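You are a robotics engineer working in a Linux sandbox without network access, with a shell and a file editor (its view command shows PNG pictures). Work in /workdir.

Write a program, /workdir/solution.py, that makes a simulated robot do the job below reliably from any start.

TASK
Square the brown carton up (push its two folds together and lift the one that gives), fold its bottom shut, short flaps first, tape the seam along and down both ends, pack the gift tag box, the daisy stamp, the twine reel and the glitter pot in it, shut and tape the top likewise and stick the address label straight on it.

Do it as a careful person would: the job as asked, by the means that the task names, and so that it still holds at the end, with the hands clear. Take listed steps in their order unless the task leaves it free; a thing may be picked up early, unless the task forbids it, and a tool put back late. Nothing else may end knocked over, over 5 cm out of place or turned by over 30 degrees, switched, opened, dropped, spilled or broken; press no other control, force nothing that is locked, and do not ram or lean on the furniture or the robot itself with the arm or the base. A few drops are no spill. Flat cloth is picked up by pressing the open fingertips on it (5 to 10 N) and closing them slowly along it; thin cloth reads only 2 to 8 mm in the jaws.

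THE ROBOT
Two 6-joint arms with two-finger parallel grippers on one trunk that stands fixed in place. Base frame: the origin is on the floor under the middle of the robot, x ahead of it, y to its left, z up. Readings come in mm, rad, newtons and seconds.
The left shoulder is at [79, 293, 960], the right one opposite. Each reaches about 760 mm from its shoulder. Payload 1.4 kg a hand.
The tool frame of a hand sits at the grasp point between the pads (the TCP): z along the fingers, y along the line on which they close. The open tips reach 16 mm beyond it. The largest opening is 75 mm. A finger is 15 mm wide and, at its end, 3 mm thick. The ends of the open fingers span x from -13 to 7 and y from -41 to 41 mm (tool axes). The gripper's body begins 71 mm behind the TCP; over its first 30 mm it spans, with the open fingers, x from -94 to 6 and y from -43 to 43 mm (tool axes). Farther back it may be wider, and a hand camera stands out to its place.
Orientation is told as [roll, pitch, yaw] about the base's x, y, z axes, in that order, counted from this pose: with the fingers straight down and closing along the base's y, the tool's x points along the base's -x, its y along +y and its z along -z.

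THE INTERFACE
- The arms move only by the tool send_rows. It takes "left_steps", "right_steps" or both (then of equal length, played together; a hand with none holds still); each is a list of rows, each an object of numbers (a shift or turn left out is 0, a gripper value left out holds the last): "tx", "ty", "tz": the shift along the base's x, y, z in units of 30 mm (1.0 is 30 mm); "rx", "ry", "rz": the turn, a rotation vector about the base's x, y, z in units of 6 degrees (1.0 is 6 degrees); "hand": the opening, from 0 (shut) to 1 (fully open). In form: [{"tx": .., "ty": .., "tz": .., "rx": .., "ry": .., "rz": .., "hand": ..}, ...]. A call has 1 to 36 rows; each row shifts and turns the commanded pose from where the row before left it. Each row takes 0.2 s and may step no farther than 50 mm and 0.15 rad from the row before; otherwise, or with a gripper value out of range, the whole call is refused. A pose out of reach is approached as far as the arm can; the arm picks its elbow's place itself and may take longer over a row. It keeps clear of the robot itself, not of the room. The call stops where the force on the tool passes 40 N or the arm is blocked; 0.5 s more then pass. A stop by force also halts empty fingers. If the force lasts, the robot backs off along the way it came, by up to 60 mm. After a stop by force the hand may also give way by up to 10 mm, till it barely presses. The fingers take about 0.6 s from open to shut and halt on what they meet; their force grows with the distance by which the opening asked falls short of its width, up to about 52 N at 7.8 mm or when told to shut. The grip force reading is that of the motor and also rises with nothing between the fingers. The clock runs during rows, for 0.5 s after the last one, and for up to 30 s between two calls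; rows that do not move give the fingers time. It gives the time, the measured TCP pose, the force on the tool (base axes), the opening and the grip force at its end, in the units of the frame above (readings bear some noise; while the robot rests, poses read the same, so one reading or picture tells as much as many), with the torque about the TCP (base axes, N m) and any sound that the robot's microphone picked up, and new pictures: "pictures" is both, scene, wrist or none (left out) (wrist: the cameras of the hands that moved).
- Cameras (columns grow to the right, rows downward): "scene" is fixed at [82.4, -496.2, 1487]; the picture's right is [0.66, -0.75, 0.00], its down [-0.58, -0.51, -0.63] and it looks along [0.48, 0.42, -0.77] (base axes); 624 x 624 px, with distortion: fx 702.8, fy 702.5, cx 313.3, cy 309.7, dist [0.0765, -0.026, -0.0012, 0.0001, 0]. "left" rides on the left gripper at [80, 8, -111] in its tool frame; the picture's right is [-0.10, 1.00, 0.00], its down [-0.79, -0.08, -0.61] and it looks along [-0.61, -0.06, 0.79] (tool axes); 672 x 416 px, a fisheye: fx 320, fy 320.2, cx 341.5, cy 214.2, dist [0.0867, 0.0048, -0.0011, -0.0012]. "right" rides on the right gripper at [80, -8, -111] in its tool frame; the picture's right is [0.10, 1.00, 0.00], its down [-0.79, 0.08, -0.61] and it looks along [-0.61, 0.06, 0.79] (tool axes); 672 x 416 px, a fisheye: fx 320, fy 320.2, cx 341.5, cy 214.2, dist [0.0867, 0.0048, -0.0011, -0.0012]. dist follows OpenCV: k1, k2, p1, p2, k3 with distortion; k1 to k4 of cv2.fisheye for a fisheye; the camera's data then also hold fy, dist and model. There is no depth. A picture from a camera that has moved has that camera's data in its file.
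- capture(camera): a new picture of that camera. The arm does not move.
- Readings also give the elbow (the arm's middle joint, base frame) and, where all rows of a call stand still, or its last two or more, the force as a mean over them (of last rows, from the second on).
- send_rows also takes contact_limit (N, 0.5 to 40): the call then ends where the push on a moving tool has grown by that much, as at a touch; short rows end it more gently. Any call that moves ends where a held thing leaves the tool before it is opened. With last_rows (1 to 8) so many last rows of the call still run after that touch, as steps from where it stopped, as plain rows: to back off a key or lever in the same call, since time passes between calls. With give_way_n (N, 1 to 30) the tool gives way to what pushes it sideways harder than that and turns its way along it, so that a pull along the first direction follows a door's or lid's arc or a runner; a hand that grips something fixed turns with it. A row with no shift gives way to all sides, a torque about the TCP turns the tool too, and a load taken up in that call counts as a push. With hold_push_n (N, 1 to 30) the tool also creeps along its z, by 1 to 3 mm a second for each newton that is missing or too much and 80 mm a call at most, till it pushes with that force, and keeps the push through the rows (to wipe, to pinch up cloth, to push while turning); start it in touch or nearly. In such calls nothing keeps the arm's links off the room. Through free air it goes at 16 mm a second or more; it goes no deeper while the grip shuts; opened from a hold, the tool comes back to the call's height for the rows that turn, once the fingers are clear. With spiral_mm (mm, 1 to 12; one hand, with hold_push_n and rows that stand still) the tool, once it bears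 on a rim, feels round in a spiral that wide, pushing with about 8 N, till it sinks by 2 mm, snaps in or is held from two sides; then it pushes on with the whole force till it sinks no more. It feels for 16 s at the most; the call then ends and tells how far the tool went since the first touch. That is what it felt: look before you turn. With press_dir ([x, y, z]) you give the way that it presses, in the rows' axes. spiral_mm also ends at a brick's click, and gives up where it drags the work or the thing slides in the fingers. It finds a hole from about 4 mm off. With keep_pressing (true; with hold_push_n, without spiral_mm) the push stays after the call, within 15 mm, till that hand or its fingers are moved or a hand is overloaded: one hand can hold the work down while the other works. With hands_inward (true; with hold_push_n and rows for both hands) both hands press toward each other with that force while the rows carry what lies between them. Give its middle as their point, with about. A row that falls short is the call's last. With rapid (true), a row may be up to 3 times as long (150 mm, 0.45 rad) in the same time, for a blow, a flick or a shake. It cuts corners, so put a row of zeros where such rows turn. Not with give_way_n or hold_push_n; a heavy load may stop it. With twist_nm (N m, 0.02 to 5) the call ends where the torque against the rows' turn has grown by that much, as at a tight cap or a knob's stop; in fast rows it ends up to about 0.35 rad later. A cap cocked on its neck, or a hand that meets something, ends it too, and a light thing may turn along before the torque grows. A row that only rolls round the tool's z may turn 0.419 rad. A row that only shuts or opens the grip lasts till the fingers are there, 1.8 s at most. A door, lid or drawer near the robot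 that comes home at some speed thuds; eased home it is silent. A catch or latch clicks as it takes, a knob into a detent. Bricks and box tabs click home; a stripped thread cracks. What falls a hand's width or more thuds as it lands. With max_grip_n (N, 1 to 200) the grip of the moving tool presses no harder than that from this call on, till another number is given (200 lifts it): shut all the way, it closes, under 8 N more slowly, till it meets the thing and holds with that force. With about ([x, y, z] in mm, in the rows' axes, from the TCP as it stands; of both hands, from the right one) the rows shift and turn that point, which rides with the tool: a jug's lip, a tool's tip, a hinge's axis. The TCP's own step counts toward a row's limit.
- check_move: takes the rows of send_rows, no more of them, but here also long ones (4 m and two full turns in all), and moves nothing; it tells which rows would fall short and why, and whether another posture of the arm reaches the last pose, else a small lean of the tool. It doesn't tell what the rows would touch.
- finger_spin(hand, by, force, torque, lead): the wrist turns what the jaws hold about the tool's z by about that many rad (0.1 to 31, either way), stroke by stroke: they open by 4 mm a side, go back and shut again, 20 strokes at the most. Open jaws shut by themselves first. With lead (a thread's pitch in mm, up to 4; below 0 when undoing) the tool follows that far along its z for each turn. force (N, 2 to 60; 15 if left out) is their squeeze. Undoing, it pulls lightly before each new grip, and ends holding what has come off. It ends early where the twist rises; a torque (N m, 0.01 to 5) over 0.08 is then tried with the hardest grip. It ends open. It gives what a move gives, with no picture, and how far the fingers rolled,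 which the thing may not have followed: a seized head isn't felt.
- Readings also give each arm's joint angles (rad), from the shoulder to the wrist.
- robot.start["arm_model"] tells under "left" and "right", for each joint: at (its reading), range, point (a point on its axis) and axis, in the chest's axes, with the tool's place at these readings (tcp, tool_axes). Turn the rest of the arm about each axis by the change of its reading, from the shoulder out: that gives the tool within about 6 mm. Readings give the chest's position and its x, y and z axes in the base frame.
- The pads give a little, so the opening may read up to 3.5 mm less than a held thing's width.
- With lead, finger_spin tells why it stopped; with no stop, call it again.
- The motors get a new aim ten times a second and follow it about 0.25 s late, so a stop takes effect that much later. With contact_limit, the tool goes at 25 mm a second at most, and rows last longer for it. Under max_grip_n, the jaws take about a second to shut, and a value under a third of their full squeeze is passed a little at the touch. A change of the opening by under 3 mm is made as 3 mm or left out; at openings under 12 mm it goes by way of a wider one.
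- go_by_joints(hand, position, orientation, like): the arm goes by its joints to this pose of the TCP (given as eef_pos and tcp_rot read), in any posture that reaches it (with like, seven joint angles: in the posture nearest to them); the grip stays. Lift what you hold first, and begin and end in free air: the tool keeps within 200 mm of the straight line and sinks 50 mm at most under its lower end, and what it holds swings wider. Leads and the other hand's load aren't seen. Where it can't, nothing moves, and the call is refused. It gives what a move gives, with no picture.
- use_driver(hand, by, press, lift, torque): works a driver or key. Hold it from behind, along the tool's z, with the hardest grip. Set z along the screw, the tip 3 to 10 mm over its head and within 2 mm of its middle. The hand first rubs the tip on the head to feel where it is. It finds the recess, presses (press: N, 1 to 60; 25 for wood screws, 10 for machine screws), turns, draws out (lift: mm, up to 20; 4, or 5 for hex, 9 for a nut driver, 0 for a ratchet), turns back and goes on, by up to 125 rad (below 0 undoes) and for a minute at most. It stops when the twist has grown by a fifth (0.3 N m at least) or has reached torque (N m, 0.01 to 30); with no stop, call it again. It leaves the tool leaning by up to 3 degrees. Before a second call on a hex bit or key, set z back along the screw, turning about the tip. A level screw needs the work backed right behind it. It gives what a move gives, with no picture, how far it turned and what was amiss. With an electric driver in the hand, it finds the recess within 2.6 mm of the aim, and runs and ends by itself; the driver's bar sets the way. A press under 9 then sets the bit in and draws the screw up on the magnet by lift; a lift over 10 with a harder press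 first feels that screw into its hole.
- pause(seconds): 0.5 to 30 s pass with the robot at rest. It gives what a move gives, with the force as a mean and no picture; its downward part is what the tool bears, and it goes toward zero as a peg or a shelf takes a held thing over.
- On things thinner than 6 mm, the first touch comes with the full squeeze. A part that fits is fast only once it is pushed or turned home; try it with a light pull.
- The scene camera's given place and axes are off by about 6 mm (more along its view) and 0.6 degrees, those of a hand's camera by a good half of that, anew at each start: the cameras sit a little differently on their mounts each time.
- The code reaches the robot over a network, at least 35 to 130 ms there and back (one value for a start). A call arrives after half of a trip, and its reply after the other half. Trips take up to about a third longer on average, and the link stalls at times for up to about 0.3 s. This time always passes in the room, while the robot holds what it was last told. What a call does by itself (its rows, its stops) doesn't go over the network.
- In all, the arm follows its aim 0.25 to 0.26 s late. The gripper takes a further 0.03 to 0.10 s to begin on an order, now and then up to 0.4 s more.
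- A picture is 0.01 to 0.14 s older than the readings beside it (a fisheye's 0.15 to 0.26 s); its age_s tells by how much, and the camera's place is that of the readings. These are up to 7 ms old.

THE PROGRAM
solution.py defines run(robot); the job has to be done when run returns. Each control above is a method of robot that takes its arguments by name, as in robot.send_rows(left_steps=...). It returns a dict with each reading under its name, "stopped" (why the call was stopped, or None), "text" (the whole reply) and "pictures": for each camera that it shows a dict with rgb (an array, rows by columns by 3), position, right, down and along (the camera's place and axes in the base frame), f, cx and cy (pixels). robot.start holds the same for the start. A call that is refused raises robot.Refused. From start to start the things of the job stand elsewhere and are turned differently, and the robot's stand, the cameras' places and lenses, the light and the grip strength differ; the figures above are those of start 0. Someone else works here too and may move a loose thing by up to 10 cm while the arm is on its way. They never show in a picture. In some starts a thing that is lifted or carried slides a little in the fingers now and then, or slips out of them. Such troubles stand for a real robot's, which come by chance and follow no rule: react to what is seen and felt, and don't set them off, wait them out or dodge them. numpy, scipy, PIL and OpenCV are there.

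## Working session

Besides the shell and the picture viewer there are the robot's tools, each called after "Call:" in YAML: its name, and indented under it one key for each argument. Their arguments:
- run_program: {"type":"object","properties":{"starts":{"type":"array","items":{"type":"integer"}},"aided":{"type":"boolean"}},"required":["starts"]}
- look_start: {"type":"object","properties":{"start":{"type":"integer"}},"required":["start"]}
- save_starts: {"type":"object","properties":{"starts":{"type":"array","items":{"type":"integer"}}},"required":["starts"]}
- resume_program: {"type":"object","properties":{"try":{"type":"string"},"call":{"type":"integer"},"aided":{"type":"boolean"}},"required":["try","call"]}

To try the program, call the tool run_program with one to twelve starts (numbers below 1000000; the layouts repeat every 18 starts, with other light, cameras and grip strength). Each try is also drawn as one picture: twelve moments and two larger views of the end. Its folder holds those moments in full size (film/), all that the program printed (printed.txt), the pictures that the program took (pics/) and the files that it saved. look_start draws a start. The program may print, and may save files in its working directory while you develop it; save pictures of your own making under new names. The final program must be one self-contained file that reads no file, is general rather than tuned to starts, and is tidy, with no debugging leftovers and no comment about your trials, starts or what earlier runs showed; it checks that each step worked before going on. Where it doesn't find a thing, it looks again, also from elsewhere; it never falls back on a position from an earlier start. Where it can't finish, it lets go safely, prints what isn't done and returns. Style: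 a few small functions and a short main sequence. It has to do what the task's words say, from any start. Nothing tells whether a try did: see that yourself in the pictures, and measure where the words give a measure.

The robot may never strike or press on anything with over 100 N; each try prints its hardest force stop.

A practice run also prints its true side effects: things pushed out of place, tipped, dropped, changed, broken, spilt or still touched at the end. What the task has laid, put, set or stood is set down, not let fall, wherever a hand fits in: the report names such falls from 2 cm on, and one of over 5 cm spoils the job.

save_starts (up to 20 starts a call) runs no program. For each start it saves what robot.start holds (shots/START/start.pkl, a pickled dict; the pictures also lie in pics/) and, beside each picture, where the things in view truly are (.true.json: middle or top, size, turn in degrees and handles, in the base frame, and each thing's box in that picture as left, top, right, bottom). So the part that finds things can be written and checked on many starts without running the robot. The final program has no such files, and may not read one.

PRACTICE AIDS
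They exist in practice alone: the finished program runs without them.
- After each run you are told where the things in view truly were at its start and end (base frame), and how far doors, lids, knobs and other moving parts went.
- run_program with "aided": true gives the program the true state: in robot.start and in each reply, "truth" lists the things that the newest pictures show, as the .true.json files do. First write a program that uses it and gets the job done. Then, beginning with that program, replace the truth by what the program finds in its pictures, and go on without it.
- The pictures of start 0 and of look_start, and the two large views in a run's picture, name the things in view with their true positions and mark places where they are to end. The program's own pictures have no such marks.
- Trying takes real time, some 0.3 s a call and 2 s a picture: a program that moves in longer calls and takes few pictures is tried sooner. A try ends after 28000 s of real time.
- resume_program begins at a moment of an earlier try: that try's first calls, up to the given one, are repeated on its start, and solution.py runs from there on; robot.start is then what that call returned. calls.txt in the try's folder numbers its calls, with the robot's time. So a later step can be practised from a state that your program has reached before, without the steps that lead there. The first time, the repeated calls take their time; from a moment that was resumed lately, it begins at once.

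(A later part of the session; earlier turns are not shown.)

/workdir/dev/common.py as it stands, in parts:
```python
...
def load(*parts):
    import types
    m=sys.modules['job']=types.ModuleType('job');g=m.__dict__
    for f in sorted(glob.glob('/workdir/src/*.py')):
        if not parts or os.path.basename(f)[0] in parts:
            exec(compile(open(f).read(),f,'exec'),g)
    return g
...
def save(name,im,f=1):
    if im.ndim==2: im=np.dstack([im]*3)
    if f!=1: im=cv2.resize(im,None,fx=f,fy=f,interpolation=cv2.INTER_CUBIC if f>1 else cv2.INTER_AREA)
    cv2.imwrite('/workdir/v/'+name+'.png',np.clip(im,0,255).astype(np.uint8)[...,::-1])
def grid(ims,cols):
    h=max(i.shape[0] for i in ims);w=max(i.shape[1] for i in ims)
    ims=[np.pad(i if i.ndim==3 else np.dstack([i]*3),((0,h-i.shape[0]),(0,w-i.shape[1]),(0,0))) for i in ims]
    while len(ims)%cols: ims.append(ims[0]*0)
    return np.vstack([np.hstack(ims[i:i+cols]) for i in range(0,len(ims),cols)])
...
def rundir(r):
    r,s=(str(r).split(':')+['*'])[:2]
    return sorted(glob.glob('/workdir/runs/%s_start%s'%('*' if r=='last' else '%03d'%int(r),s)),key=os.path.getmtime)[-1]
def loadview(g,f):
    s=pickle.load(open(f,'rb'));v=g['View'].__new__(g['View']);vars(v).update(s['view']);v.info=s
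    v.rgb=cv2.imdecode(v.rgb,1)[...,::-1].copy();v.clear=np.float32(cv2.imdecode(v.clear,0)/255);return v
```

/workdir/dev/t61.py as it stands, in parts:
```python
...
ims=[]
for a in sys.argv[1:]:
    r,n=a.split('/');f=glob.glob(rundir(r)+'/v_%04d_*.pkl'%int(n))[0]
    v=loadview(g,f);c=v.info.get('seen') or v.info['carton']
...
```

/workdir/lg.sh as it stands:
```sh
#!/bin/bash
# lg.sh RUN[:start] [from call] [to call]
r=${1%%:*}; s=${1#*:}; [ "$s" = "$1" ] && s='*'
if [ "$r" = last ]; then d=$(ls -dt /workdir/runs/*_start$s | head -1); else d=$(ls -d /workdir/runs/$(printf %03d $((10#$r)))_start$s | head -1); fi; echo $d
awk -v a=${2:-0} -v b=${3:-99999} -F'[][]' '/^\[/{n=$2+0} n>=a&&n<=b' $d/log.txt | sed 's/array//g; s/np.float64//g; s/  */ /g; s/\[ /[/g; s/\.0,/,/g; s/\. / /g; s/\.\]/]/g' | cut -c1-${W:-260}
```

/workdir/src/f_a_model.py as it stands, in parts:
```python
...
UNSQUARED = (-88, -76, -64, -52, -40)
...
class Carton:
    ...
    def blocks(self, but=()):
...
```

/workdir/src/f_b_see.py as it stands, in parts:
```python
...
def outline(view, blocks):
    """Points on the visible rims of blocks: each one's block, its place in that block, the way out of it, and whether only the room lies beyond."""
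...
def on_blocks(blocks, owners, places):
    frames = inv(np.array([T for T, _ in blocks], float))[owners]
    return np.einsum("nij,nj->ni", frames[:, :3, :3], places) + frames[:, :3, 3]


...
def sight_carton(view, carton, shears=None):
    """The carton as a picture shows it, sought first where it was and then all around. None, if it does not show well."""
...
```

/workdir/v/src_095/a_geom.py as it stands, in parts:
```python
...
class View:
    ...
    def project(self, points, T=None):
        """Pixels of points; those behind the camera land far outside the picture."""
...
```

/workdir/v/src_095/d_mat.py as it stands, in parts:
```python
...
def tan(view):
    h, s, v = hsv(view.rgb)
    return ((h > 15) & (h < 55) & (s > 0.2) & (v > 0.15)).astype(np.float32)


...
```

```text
truly, at the start (base frame, mm): gift tag box middle [542.0, 148.0, 758.0], turned -107.0 degrees; brown carton inside top [484.0, -104.0, 818.0], turned -114.0 degrees; daisy stamp middle [439.0, 100.0, 756.0], turned -107.0 degrees; twine reel middle [464.0, 180.0, 761.0], turned -107.0 degrees; glitter pot middle [516.0, 67.0, 761.0], turned -107.0 degrees; address label middle [681.0, 104.0, 815.0], turned -82.0 degrees; picking tray middle [491.0, 127.0, 746.0], turned -107.0 degrees; brown carton back bottom flap middle [382.0, -223.0, 751.0], turned to 0.0 degrees (shut 90.0, open 0.0); brown carton right bottom flap middle [373.0, -252.0, 744.0], turned to -0.0 degrees (shut 90.0, open 0.0); brown carton front bottom flap middle [444.0, -86.0, 742.0], turned to 0.0 degrees (shut 90.0, open 0.0); brown carton left bottom flap middle [460.0, -60.0, 748.0], turned to 0.0 degrees (shut 90.0, open 0.0); brown carton back wall middle [463.0, -259.0, 751.0], turned to 178.0 degrees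 (shut 90.0, open 0.0); brown carton right wall middle [450.0, -287.0, 744.0], turned to 2.0 degrees (shut 90.0, open 0.0); brown carton left wall middle [537.0, -95.0, 748.0], turned to 2.0 degrees (shut 90.0, open 0.0); brown carton back top flap middle [544.0, -296.0, 751.0], turned to 0.0 degrees (shut 90.0, open 0.0); brown carton right top flap middle [528.0, -322.0, 744.0], turned to -0.0 degrees (shut 90.0, open 0.0)
truly, at the end (base frame, mm): gift tag box middle [542.0, 148.0, 758.0], turned -107.0 degrees; brown carton inside top [484.0, -104.0, 818.0], turned -114.0 degrees; daisy stamp middle [439.0, 100.0, 756.0], turned -107.0 degrees; twine reel middle [464.0, 180.0, 761.0], turned -107.0 degrees; glitter pot middle [516.0, 67.0, 761.0], turned -107.0 degrees; address label middle [681.0, 104.0, 815.0], turned -82.0 degrees; brown carton right bottom flap middle [373.0, -252.0, 744.0], turned to -0.0 degrees (shut 90.0, open 0.0); brown carton back bottom flap middle [382.0, -223.0, 751.0], turned to 0.0 degrees (shut 90.0, open 0.0); brown carton right wall middle [450.0, -287.0, 744.0], turned to 2.0 degrees (shut 90.0, open 0.0); brown carton back wall middle [463.0, -259.0, 751.0], turned to 178.0 degrees (shut 90.0, open 0.0); brown carton right top flap middle [528.0, -322.0, 744.0], turned to -0.0 degrees (shut 90.0, open 0.0); brown carton back top flap middle [544.0, -296.0, 751.0], turned to 0.0 degrees (shut 90.0, open 0.0); picking tray middle [491.0, 127.0, 746.0], turned -107.0 degrees; brown carton front bottom flap middle [444.0, -86.0, 742.0], turned to 0.0 degrees (shut 90.0, open 0.0); brown carton left bottom flap middle [460.0, -60.0, 748.0], turned to 0.0 degrees (shut 90.0, open 0.0); blue tape gun middle [537.0, -463.0, 769.0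], turned 9.0 degrees
truly, parts that move: brown carton back bottom flap turns from 90 (shut) to 0 (open) degrees: 0 at the start, 0 to 0 on the way, 0 at the end; brown carton right bottom flap turns from 90 (shut) to 0 (open) degrees: -0 at the start, -0 to -0 on the way, -0 at the end; brown carton front bottom flap turns from 90 (shut) to 0 (open) degrees: 0 at the start, 0 to 0 on the way, 0 at the end; brown carton left bottom flap turns from 90 (shut) to 0 (open) degrees: 0 at the start, 0 to 0 on the way, 0 at the end; brown carton back wall turns from 90 (shut) to 0 (open) degrees: 178 at the start, 178 to 178 on the way, 178 at the end; brown carton right wall turns from 90 (shut) to 0 (open) degrees: 2 at the start, 2 to 2 on the way, 2 at the end; brown carton left wall turns from 90 (shut) to 0 (open) degrees: 2 at the start, 2 to 2 on the way, 2 at the end; brown carton back top flap turns from 90 (shut) to 0 (open) degrees: 0 at the start, 0 to 0 on the way, 0 at the end
Trouble: the cutting mat was not found.
Trouble: the cutting mat was not found.
Trouble: the cutting mat was not found.
GAVE UP 0 measure the cameras and arms

start 12: the program ran to its end; ended at 236 s after 117 calls; force stops 0; side effects: none; picture: runs/096_start12/film.png
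truly, at the start (base frame, mm): brown carton middle [379.0, -21.0, 742.0], turned -110.0 degrees; gift tag box middle [380.0, 257.0, 758.0], turned -97.0 degrees; brown carton inside top [337.0, -5.0, 818.0], turned -110.0 degrees; daisy stamp middle [288.0, 191.0, 756.0], turned -97.0 degrees; twine reel middle [298.0, 274.0, 761.0], turned -97.0 degrees; glitter pot middle [371.0, 173.0, 761.0], turned -97.0 degrees; address label middle [522.0, 217.0, 815.0], turned -85.0 degrees; brown carton front bottom flap middle [296.0, 10.0, 742.0], turned to 0.0 degrees (shut 90.0, open 0.0); brown carton left bottom flap middle [310.0, 37.0, 748.0], turned to 0.0 degrees (shut 90.0, open 0.0); brown carton back bottom flap middle [244.0, -131.0, 751.0], turned to 0.0 degrees (shut 90.0, open 0.0); brown carton left wall middle [389.0, 8.0, 748.0], turned to 2.0 degrees (shut 90.0, open 0.0); picking tray middle [335.0, 227.0, 746.0], turned -97.0 degrees; brown carton right bottom flap middle [238.0, -161.0, 744.0], turned to -0.0 degrees (shut 90.0, open 0.0); brown carton back wall middle [328.0, -161.0, 751.0], turned to 178.0 degrees (shut 90.0, open 0.0); brown carton right wall middle [317.0, -190.0, 744.0], turned to 2.0 degrees (shut 90.0, open 0.0); brown carton left top flap middle [469.0, -21.0, 748.0], turned to 0.0 degrees (shut 90.0, open 0.0)
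truly, at the end (base frame, mm): brown carton middle [379.0, -21.0, 742.0], turned -110.0 degrees; gift tag box middle [380.0, 257.0, 758.0], turned -97.0 degrees; daisy stamp middle [288.0, 191.0, 756.0], turned -97.0 degrees; twine reel middle [298.0, 274.0, 761.0], turned -97.0 degrees; glitter pot middle [371.0, 173.0, 761.0], turned -97.0 degrees; address label middle [522.0, 217.0, 815.0], turned -85.0 degrees; picking tray middle [335.0, 227.0, 746.0], turned -97.0 degrees
truly, parts that move: brown carton front bottom flap turns from 90 (shut) to 0 (open) degrees: 0 at the start, 0 to 0 on the way, 0 at the end; brown carton left bottom flap turns from 90 (shut) to 0 (open) degrees: 0 at the start, 0 to 0 on the way, 0 at the end; brown carton back bottom flap turns from 90 (shut) to 0 (open) degrees: 0 at the start, 0 to 0 on the way, 0 at the end; brown carton left wall turns from 90 (shut) to 0 (open) degrees: 2 at the start, 2 to 2 on the way, 2 at the end; brown carton right bottom flap turns from 90 (shut) to 0 (open) degrees: -0 at the start, -0 to -0 on the way, -0 at the end; brown carton back wall turns from 90 (shut) to 0 (open) degrees: 178 at the start, 178 to 178 on the way, 178 at the end; brown carton right wall turns from 90 (shut) to 0 (open) degrees: 2 at the start, 2 to 2 on the way, 2 at the end; brown carton left top flap turns from 90 (shut) to 0 (open) degrees: 0 at the start, 0 to 0 on the way, 0 at the end
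Trouble: the carton is not to be seen as it should stand.
Trouble: the carton is not to be seen as it should stand.
Trouble: the carton is not to be seen as it should stand.
GAVE UP 2 open the carton

start 17: the program ran to its end; ended at 221 s after 119 calls; force stops 0; side effects: none; picture: runs/096_start17/film.png
truly, at the start (base frame, mm): brown carton middle [425.0, -140.0, 742.0], turned -90.0 degrees; gift tag box middle [422.0, 160.0, 758.0], turned -90.0 degrees; brown carton inside top [380.0, -140.0, 818.0], turned -90.0 degrees; daisy stamp middle [338.0, 83.0, 756.0], turned -90.0 degrees; twine reel middle [338.0, 167.0, 761.0], turned -90.0 degrees; glitter pot middle [422.0, 75.0, 761.0], turned -90.0 degrees; address label middle [579.0, 105.0, 815.0], turned -90.0 degrees; picking tray middle [380.0, 125.0, 746.0], turned -90.0 degrees; brown carton front bottom flap middle [336.0, -140.0, 742.0], turned to 0.0 degrees (shut 90.0, open 0.0); brown carton back bottom flap middle [336.0, -290.0, 751.0], turned to 0.0 degrees (shut 90.0, open 0.0); brown carton left bottom flap middle [340.0, -110.0, 748.0], turned to 0.0 degrees (shut 90.0, open 0.0); brown carton back wall middle [425.0, -290.0, 751.0], turned to 178.0 degrees (shut 90.0, open 0.0); brown carton left wall middle [425.0, -110.0, 748.0], turned to 2.0 degrees (shut 90.0, open 0.0); brown carton right bottom flap middle [340.0, -320.0, 744.0], turned to -0.0 degrees (shut 90.0, open 0.0); brown carton right wall middle [425.0, -320.0, 744.0], turned to 2.0 degrees (shut 90.0, open 0.0); brown carton front top flap middle [514.0, -140.0, 742.0], turned to 0.0 degrees (shut 90.0, open 0.0)
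truly, at the end (base frame, mm): brown carton middle [323.0, -159.0, 866.0], turned -71.0 degrees; gift tag box middle [422.0, 160.0, 758.0], turned -90.0 degrees; brown carton inside top [396.0, -134.0, 911.0], turned -71.0 degrees; daisy stamp middle [338.0, 83.0, 756.0], turned -90.0 degrees; twine reel middle [338.0, 167.0, 761.0], turned -90.0 degrees; glitter pot middle [422.0, 75.0, 761.0], turned -90.0 degrees; address label middle [579.0, 105.0, 815.0], turned -90.0 degrees; brown carton left bottom flap middle [362.0, -33.0, 951.0], turned to 0.1 degrees (shut 90.0, open 0.0); brown carton right bottom flap middle [431.0, -236.0, 951.0], turned to 0.0 degrees (shut 90.0, open 0.0); brown carton front bottom flap middle [323.0, -159.0, 955.0], turned to 0.0 degrees (shut 90.0, open 0.0); brown carton back bottom flap middle [472.0, -109.0, 955.0], turned to -4.1 degrees (shut 90.0, open 0.0); brown carton left wall middle [362.0, -33.0, 866.0], turned to 89.3 degrees (shut 90.0, open 0.0); brown carton right wall middle [431.0, -236.0, 866.0], turned to 89.3 degrees (shut 90.0, open 0.0); brown carton back wall middle [469.0, -110.0, 866.0], turned to 90.7 degrees (shut 90.0, open 0.0); brown carton left top flap middle [362.0, -33.0, 782.0], turned to -1.3 degrees (shut 90.0, open 0.0); brown carton right top flap middle [431.0, -235.0, 782.0], turned to 1.0 degrees (shut 90.0, open 0.0)
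truly, parts that move: brown carton front bottom flap turns from 90 (shut) to 0 (open) degrees: 0 at the start, 0 to 0.1 on the way, 0 at the end; brown carton back bottom flap turns from 90 (shut) to 0 (open) degrees: 0 at the start, -12.5 to 0 on the way, -4.1 at the end; brown carton left bottom flap turns from 90 (shut) to 0 (open) degrees: 0 at the start, -5.8 to 0.4 on the way, 0.1 at the end; brown carton back wall turns from 90 (shut) to 0 (open) degrees: 178 at the start, 45 to 178 on the way, 90.7 at the end; brown carton left wall turns from 90 (shut) to 0 (open) degrees: 2 at the start, 2 to 135 on the way, 89.3 at the end; brown carton right bottom flap turns from 90 (shut) to 0 (open) degrees: -0 at the start, -2 to 0.4 on the way, 0 at the end; brown carton right wall turns from 90 (shut) to 0 (open) degrees: 2 at the start, 2 to 135 on the way, 89.3 at the end; brown carton front top flap turns from 90 (shut) to 0 (open) degrees: 0 at the start, 0 to 1.1 on the way, 1.1 at the end
done up to 5

start 10: the program ran to its end; ended at 259 s after 135 calls; force stops 0; side effects: none; picture: runs/096_start10/film.png
truly, at the start (base frame, mm): brown carton middle [306.0, -81.0, 742.0], turned -87.0 degrees; gift tag box middle [346.0, 197.0, 758.0], turned -95.0 degrees; brown carton inside top [261.0, -84.0, 818.0], turned -87.0 degrees; daisy stamp middle [256.0, 127.0, 756.0], turned -95.0 degrees; twine reel middle [263.0, 211.0, 761.0], turned -95.0 degrees; glitter pot middle [339.0, 112.0, 761.0], turned -95.0 degrees; address label middle [473.0, 168.0, 815.0], turned -104.0 degrees; brown carton left wall middle [304.0, -51.0, 748.0], turned to 2.0 degrees (shut 90.0, open 0.0); brown carton left top flap middle [389.0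, -46.0, 748.0], turned to 0.0 degrees (shut 90.0, open 0.0); picking tray middle [301.0, 165.0, 746.0], turned -95.0 degrees; brown carton front top flap middle [394.0, -76.0, 742.0], turned to 0.0 degrees (shut 90.0, open 0.0); brown carton left bottom flap middle [219.0, -56.0, 748.0], turned to 0.0 degrees (shut 90.0, open 0.0); brown carton front bottom flap middle [217.0, -86.0, 742.0], turned to 0.0 degrees (shut 90.0, open 0.0); label feeder middle [498.0, 162.0, 777.0], turned -104.0 degrees; brown carton back wall middle [314.0, -231.0, 751.0], turned to 178.0 degrees (shut 90.0, open 0.0); brown carton back top flap middle [403.0, -226.0, 751.0], turned to 0.0 degrees (shut 90.0, open 0.0)
truly, at the end (base frame, mm): brown carton middle [302.0, -128.0, 866.0], turned -63.0 degrees; gift tag box middle [346.0, 197.0, 758.0], turned -95.0 degrees; brown carton inside top [371.0, -94.0, 911.0], turned -63.0 degrees; daisy stamp middle [256.0, 127.0, 756.0], turned -95.0 degrees; twine reel middle [263.0, 211.0, 761.0], turned -95.0 degrees; glitter pot middle [339.0, 112.0, 761.0], turned -95.0 degrees; address label middle [473.0, 168.0, 815.0], turned -104.0 degrees; brown carton left bottom flap middle [325.0, -3.0, 951.0], turned to 0.5 degrees (shut 90.0, open 0.0); brown carton right bottom flap middle [420.0, -193.0, 951.0], turned to 0.2 degrees (shut 90.0, open 0.0); brown carton back bottom flap middle [443.0, -68.0, 955.0], turned to 0.6 degrees (shut 90.0, open 0.0); brown carton front bottom flap middle [302.0, -128.0, 955.0], turned to 0.1 degrees (shut 90.0, open 0.0); brown carton left wall middle [325.0, -2.0, 866.0], turned to 86.6 degrees (shut 90.0, open 0.0); brown carton right wall middle [421.0, -193.0, 866.0], turned to 86.6 degrees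 (shut 90.0, open 0.0); brown carton back wall middle [443.0, -67.0, 866.0], turned to 93.4 degrees (shut 90.0, open 0.0); brown carton left top flap middle [324.0, -1.0, 782.0], turned to -1.4 degrees (shut 90.0, open 0.0); brown carton right top flap middle [420.0, -193.0, 782.0], turned to 0.9 degrees (shut 90.0, open 0.0)
truly, parts that move: brown carton left wall turns from 90 (shut) to 0 (open) degrees: 2 at the start, 2 to 135 on the way, 86.6 at the end; brown carton left top flap turns from 90 (shut) to 0 (open) degrees: 0 at the start, -1.4 to 0 on the way, -1.4 at the end; brown carton front top flap turns from 90 (shut) to 0 (open) degrees: 0 at the start, 0 to 0.2 on the way, 0.2 at the end; brown carton left bottom flap turns from 90 (shut) to 0 (open) degrees: 0 at the start, -6.2 to 0.5 on the way, 0.5 at the end; brown carton front bottom flap turns from 90 (shut) to 0 (open) degrees: 0 at the start, 0 to 0.1 on the way, 0.1 at the end; brown carton back wall turns from 90 (shut) to 0 (open) degrees: 178 at the start, 45 to 178 on the way, 93.4 at the end; brown carton back top flap turns from 90 (shut) to 0 (open) degrees: 0 at the start, -0.6 to 0 on the way, -0.5 at the end; brown carton right bottom flap turns from 90 (shut) to 0 (open) degrees: -0 at the start, -5.1 to 0.2 on the way, 0.2 at the end
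done up to 5

start 11: the program ran to its end; ended at 294 s after 167 calls; force stops 0; side effects: none; picture: runs/096_start11/film.png
truly, at the start (base frame, mm): brown carton middle [518.0, -81.0, 742.0], turned -86.0 degrees; gift tag box middle [532.0, 205.0, 758.0], turned -84.0 degrees; brown carton inside top [474.0, -84.0, 818.0], turned -86.0 degrees; daisy stamp middle [457.0, 120.0, 756.0], turned -84.0 degrees; twine reel middle [448.0, 203.0, 761.0], turned -84.0 degrees; glitter pot middle [541.0, 121.0, 761.0], turned -84.0 degrees; address label middle [663.0, 162.0, 815.0], turned -94.0 degrees; brown carton left bottom flap middle [432.0, -57.0, 748.0], turned to 0.0 degrees (shut 90.0, open 0.0); brown carton front bottom flap middle [430.0, -87.0, 742.0], turned to 0.0 degrees (shut 90.0, open 0.0); brown carton back bottom flap middle [439.0, -236.0, 751.0], turned to 0.0 degrees (shut 90.0, open 0.0); brown carton left wall middle [516.0, -51.0, 748.0], turned to 2.0 degrees (shut 90.0, open 0.0); brown carton right bottom flap middle [445.0, -266.0, 744.0], turned to -0.0 degrees (shut 90.0, open 0.0); brown carton back wall middle [528.0, -231.0, 751.0], turned to 178.0 degrees (shut 90.0, open 0.0); picking tray middle [494.0, 166.0, 746.0], turned -84.0 degrees; brown carton right wall middle [530.0, -261.0, 744.0], turned to 2.0 degrees (shut 90.0, open 0.0); brown carton left top flap middle [601.0, -46.0, 748.0], turned to 0.0 degrees (shut 90.0, open 0.0)
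truly, at the end (base frame, mm): brown carton middle [474.0, -141.0, 742.0], turned -87.0 degrees; gift tag box middle [532.0, 205.0, 758.0], turned -84.0 degrees; brown carton inside top [430.0, -144.0, 818.0], turned -87.0 degrees; daisy stamp middle [457.0, 120.0, 756.0], turned -84.0 degrees; twine reel middle [448.0, 203.0, 761.0], turned -84.0 degrees; glitter pot middle [541.0, 121.0, 761.0], turned -84.0 degrees; address label middle [663.0, 162.0, 815.0], turned -94.0 degrees; picking tray middle [494.0, 166.0, 746.0], turned -84.0 degrees
truly, parts that move: brown carton left bottom flap turns from 90 (shut) to 0 (open) degrees: 0 at the start, 0 to 0 on the way, 0 at the end; brown carton front bottom flap turns from 90 (shut) to 0 (open) degrees: 0 at the start, 0 to 0.2 on the way, 0.2 at the end; brown carton back bottom flap turns from 90 (shut) to 0 (open) degrees: 0 at the start, 0 to 0 on the way, 0 at the end; brown carton left wall turns from 90 (shut) to 0 (open) degrees: 2 at the start, 2 to 2 on the way, 2 at the end; brown carton right bottom flap turns from 90 (shut) to 0 (open) degrees: -0 at the start, -0 to -0 on the way, 0 at the end; brown carton back wall turns from 90 (shut) to 0 (open) degrees: 178 at the start, 178 to 178 on the way, 178 at the end; brown carton right wall turns from 90 (shut) to 0 (open) degrees: 2 at the start, 2 to 2 on the way, 2 at the end; brown carton left top flap turns from 90 (shut) to 0 (open) degrees: 0 at the start, 0 to 0 on the way, 0 at the end
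Trouble: the carton did not open.
Trouble: the carton was moved.
Trouble: the carton was moved.
GAVE UP 2 open the carton

start 0: the program ran to its end; ended at 239 s after 119 calls; force stops 0; side effects: none; picture: runs/096_start0/film.png
truly, at the start (base frame, mm): gift tag box middle [473.0, 194.0, 758.0], turned -92.0 degrees; brown carton inside top [452.0, -91.0, 818.0], turned -107.0 degrees; daisy stamp middle [387.0, 120.0, 756.0], turned -92.0 degrees; twine reel middle [390.0, 204.0, 761.0], turned -92.0 degrees; glitter pot middle [471.0, 109.0, 761.0], turned -92.0 degrees; address label middle [620.0, 174.0, 815.0], turned -88.0 degrees; picking tray middle [430.0, 160.0, 746.0], turned -92.0 degrees; brown carton back bottom flap middle [365.0, -221.0, 751.0], turned to 0.0 degrees (shut 90.0, open 0.0); brown carton front bottom flap middle [410.0, -78.0, 742.0], turned to 0.0 degrees (shut 90.0, open 0.0); brown carton left bottom flap middle [422.0, -50.0, 748.0], turned to 0.0 degrees (shut 90.0, open 0.0); brown carton right bottom flap middle [360.0, -251.0, 744.0], turned to -0.0 degrees (shut 90.0, open 0.0); label feeder middle [646.0, 175.0, 777.0], turned -88.0 degrees; brown carton back wall middle [450.0, -247.0, 751.0], turned to 178.0 degrees (shut 90.0, open 0.0); brown carton left wall middle [503.0, -75.0, 748.0], turned to 2.0 degrees (shut 90.0, open 0.0); brown carton right wall middle [441.0, -276.0, 744.0], turned to 2.0 degrees (shut 90.0, open 0.0); brown carton left top flap middle [584.0, -101.0, 748.0], turned to 0.0 degrees (shut 90.0, open 0.0)
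truly, at the end (base frame, mm): brown carton middle [333.0, -121.0, 866.0], turned -68.0 degrees; gift tag box middle [473.0, 194.0, 758.0], turned -92.0 degrees; brown carton inside top [404.0, -93.0, 911.0], turned -68.0 degrees; daisy stamp middle [387.0, 120.0, 756.0], turned -92.0 degrees; twine reel middle [390.0, 204.0, 761.0], turned -92.0 degrees; glitter pot middle [471.0, 109.0, 761.0], turned -92.0 degrees; address label middle [620.0, 174.0, 815.0], turned -88.0 degrees; brown carton left bottom flap middle [365.0, 6.0, 951.0], turned to -0.1 degrees (shut 90.0, open 0.0); brown carton right bottom flap middle [444.0, -193.0, 951.0], turned to 0.0 degrees (shut 90.0, open 0.0); brown carton front bottom flap middle [333.0, -121.0, 955.0], turned to 0.1 degrees (shut 90.0, open 0.0); brown carton back bottom flap middle [477.0, -65.0, 955.0], turned to -1.8 degrees (shut 90.0, open 0.0); brown carton left wall middle [365.0, 6.0, 866.0], turned to 89.3 degrees (shut 90.0, open 0.0); brown carton right wall middle [445.0, -193.0, 866.0], turned to 89.3 degrees (shut 90.0, open 0.0); brown carton back wall middle [476.0, -66.0, 866.0], turned to 90.7 degrees (shut 90.0, open 0.0); brown carton left top flap middle [365.0, 6.0, 782.0], turned to -1.0 degrees (shut 90.0, open 0.0); brown carton right top flap middle [444.0, -192.0, 782.0], turned to 0.8 degrees (shut 90.0, open 0.0)
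truly, parts that move: brown carton back bottom flap turns from 90 (shut) to 0 (open) degrees: 0 at the start, -11 to 0 on the way, -1.8 at the end; brown carton front bottom flap turns from 90 (shut) to 0 (open) degrees: 0 at the start, 0 to 0.1 on the way, 0.1 at the end; brown carton left bottom flap turns from 90 (shut) to 0 (open) degrees: 0 at the start, -7.2 to 0 on the way, -0.1 at the end; brown carton right bottom flap turns from 90 (shut) to 0 (open) degrees: -0 at the start, -2.1 to -0 on the way, 0 at the end; brown carton back wall turns from 90 (shut) to 0 (open) degrees: 178 at the start, 45 to 178 on the way, 90.7 at the end; brown carton left wall turns from 90 (shut) to 0 (open) degrees: 2 at the start, 2 to 135 on the way, 89.3 at the end; brown carton right wall turns from 90 (shut) to 0 (open) degrees: 2 at the start, 2 to 135 on the way, 89.3 at the end; brown carton left top flap turns from 90 (shut) to 0 (open) degrees: 0 at the start, -1 to 0 on the way, -1 at the end
done up to 5
```

```bash
cd /workdir; for s in 7 9 11 12; do W=175 ./lg.sh 96:$s 66 | grep -v "plan\|CHECKP\|====\|find "; done
```

```text
/workdir/runs/096_start7
[66] fit 18 252 1
[66] located [482.3 -200 746.6] shear -86.4 moved [12.1 14.1] flaps [0 0 0 0] 
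[66] rehearsed trial [1] 2.1
[70] fit 18 184 9
[70] approach [0.9 0 ]
[74] r [-2.8 0.4 -7.9] [0.1 0.6 -13.4]
[77] r [-11.5 -3.4 -9.4] [-3.7 0.1 -14.9]
[80] r [-21.8 -6.3 -10.5] [-5.3 -0.8 -14.4]
[83] r [-22.3 -7.8 -11 ] [-6 -1.3 -13.8]
[86] r [-16 -6.9 -9.9] [-5.8 -1.5 -14 ]
[88] fit 18 178 18
[88] located [450.8 -203 748.1] shear -85.3 moved [16.9 8.1] flaps [0 0 0 0] 
[88] rehearsed trial [0] 1.8
[88] strength 18.0 25.0
[92] fit 18 91 29
[92] fit 114 91 29
[92] approach [2.1 0.5]
[98] open [-2.6 18.4 10.9] [3.1 -13.4 0.1] 374.8
[99] open [-1 25.9 11.7] [-2.1 -24.4 -0.8] 375.7
[100] open [0.1 22.7 13.1] [-1.3 -23.3 0.7] 374.3
[101] open [1.2 24.5 11.7] [-1.6 -20 2.1] 377.0
[102] lw2 open [0.5 24.1 12.3] [-1.8 -23.4 0.8] 374.6
[103] lw2 open [3.3 22.3 10.2] [-1 -21.3 1.3] 376.2
[104] lw2 open [-1.4 22.9 11.7] [-3.6 -23.9 1.2] 375.1
[105] open [3.3 -1.4 -1.7] [-4.3 3.1 7.2] 378.5
[106] TROUBLE the carton's folds did not give persist/erect/open_up/expect
[107] trouble
[114] fit 18 250 4
[114] located [457.3 -198.9 746.4] shear -86.5 moved [7.8 1.2] flaps [0 0 0 0] 
[114] rehearsed trial [0] 1.8
[114] strength 18.0 24.0
[118] fit 18 127 4
[118] approach [1.7 0.1]
[124] STOPPED stopped in row 5 (left hand): the force on the tool passed its limit at 40 N (the readings are from after the stop); the commanded pose is now the measured one e
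[124] TROUBLE a hand was stopped: stopped in row 5 (left hand): the force on the tool passed its limit at 40 N (the readings are from after the stop); the commanded pose is no
[125] trouble
[132] fit 18 249 5
[132] located [456.3 -195.6 746.4] shear -86.6 moved [3.5 0.3] flaps [0 0 0 0] 
[132] rehearsed trial [0] 1.9
[132] strength 18.0 24.0
[136] fit 18 134 5
[136] approach [1.2 0.2]
[142] open [1.5 16.1 11.2] [-0.1 -14.5 -0.8] 375.5
[143] open [0.4 24.4 10.9] [-1.2 -23.4 -1.1] 376.8
[144] lw2 open [1.8 23.7 11.9] [-3.2 -24.8 2.3] 375.1
[145] open [0 24.9 11.6] [-2.9 -21.2 1.7] 376.4
[146] lw21 open [-1.8 24.1 10.3] [-2.6 -22.2 2.8] 370.5
[147] lw44 open [1.9 10.1 -2 ] [0.7 -8.5 1.7] 347.1
[148] lw103 open [0.2 2.2 0.7] [-3.7 -2.6 0.3] 239.9
[149] lw42 open [-0.5 0.7 1.3] [3.4 0.2 0.6] 391.1
[151] fit 18 44 31
[151] fit 114 27 69
[154] fit 18 131 66
[154] fit 114 131 66
[154] TROUBLE the carton is not to be seen as it should stand persist/erect/locate/expect
[155] trouble
[161] GAVE UP open the carton
/workdir/runs/096_start9
[67] fit 18 95 162
[67] fit 114 242 2
[67] located [412.4 -152.3 748.7] shear -84.8 moved [9.7 20.7] flaps [0 0 0 0] 
[67] rehearsed trial [1] 2.8
[71] fit 18 169 2
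[71] approach [2.9 0.2]
[75] r [-1.6 -0.9 -4.5] [0.1 0.4 -12.6]
[78] r [-2.1 -7.8 -5.5] [-1.3 -3.6 -14.9]
[81] r [-1.6 -10.2 -5.3] [-1.2 -5.2 -14.3]
[84] r [1.1 -7.8 -5.2] [-1 -5.5 -14 ]
[87] r [0.5 -9.4 -5.1] [-0.8 -5.7 -13.9]
[89] fit 18 126 17
[91] fit 18 229 14
[91] located [395.4 -175.3 748.3] shear -85.1 moved [9.8 4.8] flaps [0 0 0 0] 
[91] rehearsed trial [0] 3.4
[91] strength 24.0 28.0
[95] fit 18 142 2
[95] approach [1 0]
[101] open [1.2 17.4 12 ] [-1 -14.4 -2.1] 371.4
[102] lw4 open [0.1 27.7 11.7] [-1.7 -24.9 -0.3] 371.3
[103] lw25 open [0.4 23.3 11.6] [-2.3 -20.1 4.3] 363.2
[104] lw48 open [1.3 9.1 -2.1] [-0.7 -7.5 0.6] 341.2
[105] lw102 open [1.9 1.8 0.3] [-2.8 -3.4 -0.2] 241.1
[106] lw40 open [0.4 0.4 0.2] [-0.3 1.6 2.4] 390.3
[108] fit 18 108 15
[108] fit 114 108 15
[108] located [390.1 -213 792.5] shear -48.6 moved [5 0.3] flaps [0 0 0 0] lw40
[109] fit 18 108 15
[109] fit 114 108 15
[109] located [390.1 -213 792.5] shear -48.6 moved [0 0] flaps [0 0 0 0] lw40
[109] rehearsed stand_up [0] 2.2
[118] fit 18 162 8
[118] approach [1.6 0.3]
[120] pinched [0.0]
[120] TROUBLE the fingers missed the flap persist/stand/stand_up/pinch/expect
[121] lw24 trouble
[128] fit 18 116 101
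[128] fit 114 116 101
[129] fit 18 115 102
[129] fit 114 115 102
[129] TROUBLE the carton is not to be seen as it should stand persist/stand/erect/locate/expect
[130] trouble
[137] fit 18 117 104
[137] fit 114 117 104
[138] fit 18 115 104
[138] fit 114 115 104
[138] TROUBLE the carton is not to be seen as it should stand persist/stand/erect/locate/expect
[139] trouble
[145] GAVE UP stand it up
/workdir/runs/096_start11
[67] fit 18 252 3
[67] located [517.4 -162.6 746.8] shear -86.2 moved [10.7 3.6] err [-5.3 -5.2 -0.2] -0.5 tilt 0 flaps [0 0 0 0] 
[67] rehearsed trial [1] 0.9
[73] fit 18 171 4
[73] approach [0.6 0.2]
[77] [518 -81 742] -86.0 0 r [-2.9 -0.2 -5.9] [0.1 0 -12 ]
[80] [515 -84 742] -86.0 0 r [-10.4 -9.5 -7.3] [-2.9 -3.7 -14.7]
[83] [495 -108 742] -87.0 0 r [-0.8 1.2 -5.3] [-2.6 -3.4 -14.8]
[86] [483 -121 742] -88.0 0 r [-0.3 2.3 -5.2] [-3.2 -4.1 -14.5]
[89] [479 -126 742] -88.0 0 r [-8.1 -6 -6.5] [-3.1 -4.1 -14.5]
[91] fit 18 152 30
[91] fit 114 88 114
[91] located [465.6 -225 764.8] shear -72.5 moved [20.5 0.8] err [-14.4 -25.8 -0.2] -1.2 tilt 0 flaps [0 0 0 0] 
[91] rehearsed trial [0] 0.6
[91] strength 22.0 20.0
[96] fit 18 98 9
[96] approach [9.7 0.6]
[102] [481 -150 742] -86.0 0 open [1.1 4.8 12.1] [1.7 -0.3 -0.8] 306.7
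[103] [481 -151 742] -86.0 0 open [0.5 4.8 13.1] [4.2 -1.4 -0.2] 306.5
[104] [481 -151 742] -86.0 0 open [0.4 4 11.3] [5.1 -1.5 -3 ] 300.5
[105] [476 -159 742] -84.0 0 open [2.1 -0.9 -0.4] [3.9 -1.4 -2.4] 277.3
[106] [476 -164 742] -83.0 0 open [0.5 0 1.7] [-1.2 -0.1 -0.6] 236.6
[107] [476 -164 742] -83.0 0 open [-1.3 0.2 2.8] [-4.4 2.5 -0.3] 397.6
[109] fit 18 18 53
[109] fit 114 91 21
[112] fit 18 119 119
[112] fit 114 236 13
[112] located [478.7 -244.4 747.9] shear -85.4 moved [52 5.7] err [-6 -5.4 -0.2] -0.5 tilt 0 flaps [0 0 0 0] 
[112] TROUBLE the carton did not open persist/erect/expect
[113] [476 -163 742] -83.0 0 trouble
[120] fit 18 231 16
[120] located [478.5 -244.4 748.2] shear -85.2 moved [0.3 0 ] err [-6.1 -5.4 -0.2] -0.5 tilt 0 flaps [0 0 0 0] 
[120] rehearsed trial [1] 0.9
[125] fit 18 170 15
[125] approach [1.5 0.2]
[129] [476 -163 742] -83.0 0 r [0 0.2 -4.7] [0.5 -0.2 -12.4]
[132] [476 -163 742] -83.0 0 r [-3 4 -5.7] [-0.4 3.3 -14.9]
[135] [476 -162 742] -84.0 0 r [-4.6 9.1 -5.8] [-1.1 4.9 -14.6]
[138] [475 -152 742] -85.0 0 r [-3.7 8 -6 ] [-1.4 5.5 -14.2]
[141] [474 -141 742] -87.0 0 r [-3.7 4.3 -5.9] [-1.5 5.4 -14.3]
[143] fit 18 135 43
[143] fit 114 121 77
[143] located [466.1 -234 758.2] shear -77.6 moved [21.2 0.8] err [-9 -18.1 -0.2] -2.2 tilt 0 flaps [0 0 0 0] 
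[143] rehearsed trial [0] 0.4
[143] strength 22.0 19.0
[148] fit 18 103 20
[148] fit 114 125 30
[148] approach [78.8 0.8]
[148] TROUBLE the carton was moved persist/erect/open_up/approach/expect
[149] [474 -141 742] -87.0 0 trouble
[156] fit 18 193 44
[156] fit 114 193 44
[156] located [470 -224.3 750.9] shear -83.1 moved [12.8 1.5] err [-7 -7.2 -0.2] -0.7 tilt 0 flaps [0 0 0 0] 
[156] rehearsed trial [0] 0.3
[156] strength 23.0 19.0
[160] fit 18 89 9
[160] approach [27.9 1.9]
[160] TROUBLE the carton was moved persist/erect/open_up/approach/expect
[161] [474 -141 742] -87.0 0 trouble
[167] GAVE UP open the carton
/workdir/runs/096_start12
[91] fit 18 42 177
[91] fit 114 69 138
[92] fit 18 48 173
[92] fit 114 72 135
[92] TROUBLE the carton is not to be seen as it should stand persist/erect/locate/expect
[93] [379 -21 742] -110.0 0 trouble
[100] fit 18 47 168
[100] fit 114 84 133
[101] fit 18 22 202
[101] fit 114 86 132
[101] TROUBLE the carton is not to be seen as it should stand persist/erect/locate/expect
[102] [379 -21 742] -110.0 0 trouble
[109] fit 18 44 180
[109] fit 114 99 120
[110] fit 18 42 180
[110] fit 114 98 121
[110] TROUBLE the carton is not to be seen as it should stand persist/erect/locate/expect
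[111] [379 -21 742] -110.0 0 trouble
[117] GAVE UP open the carton
```

```bash
cd /workdir/dev; cat t61.py; cat > sc.py <<'EOF'
"""sc.py RUN:start/call ... : refit the carton in saved views, and draw it"""
from common import *
g=load();globals().update({k:v for k,v in g.items() if k[:2]!='__'});ims=[]
g['note']=lambda *a:print(*a)
for a in sys.argv[1:]:
    r,c=a.split('/');v=loadview(g,glob.glob(rundir(r)+'/v_%04d_*'%int(c))[0]);c0=v.info['carton']
    print(a);im=v.rgb.copy()
    seen=sight_carton(v,c0,UNSQUARED if c0.shear<-20 else None)
    for cc,col in ((c0,(255,0,0)),(seen,(0,255,0))):
        if cc:
            b=cc.blocks();o,p,_,_=outline(v,b)
            for px in v.project(on_blocks(b,o,p)): im[int(np.clip(px[1],0,623)),int(np.clip(px[0],0,623))]=col
    if seen: print('  ',seen.T[:3,3].round(),round(seen.shear))
    m=np.dstack([tan(v)*200,(v.clear<.5)*90,tan(v)*200]).astype(np.uint8)
    cv2.putText(im,a,(5,170),0,.6,(255,255,0),2)
    ims.append(cv2.resize(np.hstack([im[150:,80:560],m[150:,80:560]]),None,fx=.75,fy=.75,interpolation=cv2.INTER_AREA))
save('a',grid(ims,2))
EOF
python3 sc.py 96:7/155 96:9/130 96:11/91 96:11/143 96:12/93 96:12/111; grep -n "def tan" -B12 -A8 ../src/d_mat.py
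```

```text
from common import *
g=load();globals().update({k:v for k,v in g.items() if k[:2]!='__'})
ims=[]
for a in sys.argv[1:]:
    r,n=a.split('/');f=glob.glob(rundir(r)+'/v_%04d_*.pkl'%int(n))[0]
    v=loadview(g,f);c=v.info.get('seen') or v.info['carton']
    a,fo,mi=fit_carton(v,search_carton(v,c,18,(-6,0,6),[c.shear]))
    owners,places,outs,found,weights,outer=find_edges(v,tones_of(v),a,3)
    p=on_blocks(a.blocks(),owners,places);good=(np.abs(((p-found)*outs).sum(1))<1.5)&(weights>.25)
    m=v.project(a.T[:3,3]);S=2.2
    M=np.float32([[S,0,350-S*m[0]],[0,S,350-S*m[1]]]);im=cv2.warpAffine(v.rgb,M,(700,700),flags=cv2.INTER_CUBIC)
    for px,gd,o in zip(v.project(p),good,outer): cv2.circle(im,tuple(map(int,M@(*px,1))),2 if o else 1,(0,255,255) if gd else (255,0,0),-1)
    print(f,fo,mi,a.T[:3,3],a.shear,a.folds);ims.append(im)
save('a',grid(ims,min(2,len(ims))))
96:7/155
  fit 18 209 54
  fit 114 209 54
   [ 426. -263.  809.] -29
96:9/130
  fit 18 115 105
  fit 114 115 105
96:11/91
  fit 18 125 46
  fit 114 88 114
   [ 467. -222.  763.] -74
96:11/143
  fit 18 147 38
  fit 114 121 75
   [ 466. -231.  758.] -78
96:12/93
  fit 18 48 168
  fit 114 71 136
96:12/111
  fit 18 44 180
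  fit 114 93 124
93-            best = score, flat_pose(*R @ middle, degrees)
94-    mat = best[1]
95-    if not lock_on_grid(view, mat):
96-        return None
97-    slip = view.told @ inv(view.T)
98-    yaw = flat_pose(0, 0, heading(slip), 0)
99-    moved = np.mean([apply(slip, p) - apply(yaw, p) for p in (mat[:3, 3], view.T[:3, 3])], axis=0)
100-    back = pose(moved * (1, 1, 0), yaw[:3, :3])
101-    view.T = back @ view.T
102-    return back @ mat
103-
104-
105:def tan(view):
106-    h, s, v = hsv(view.rgb)
107-    return ((h > 15) & (h < 55) & (s > 0.2) & (v > 0.15)).astype(np.float32)
108-
109-
110-def mat_map(view, mat):
111-    """The table seen from above, 2 mm a pixel: 1 on the bare mat, -1 off it, 0 where unknown."""
112-    span = np.arange(-500, 500, 2.0)
113-    chart = view.rectify(green(view) - tan(view), mat, span, span)
```

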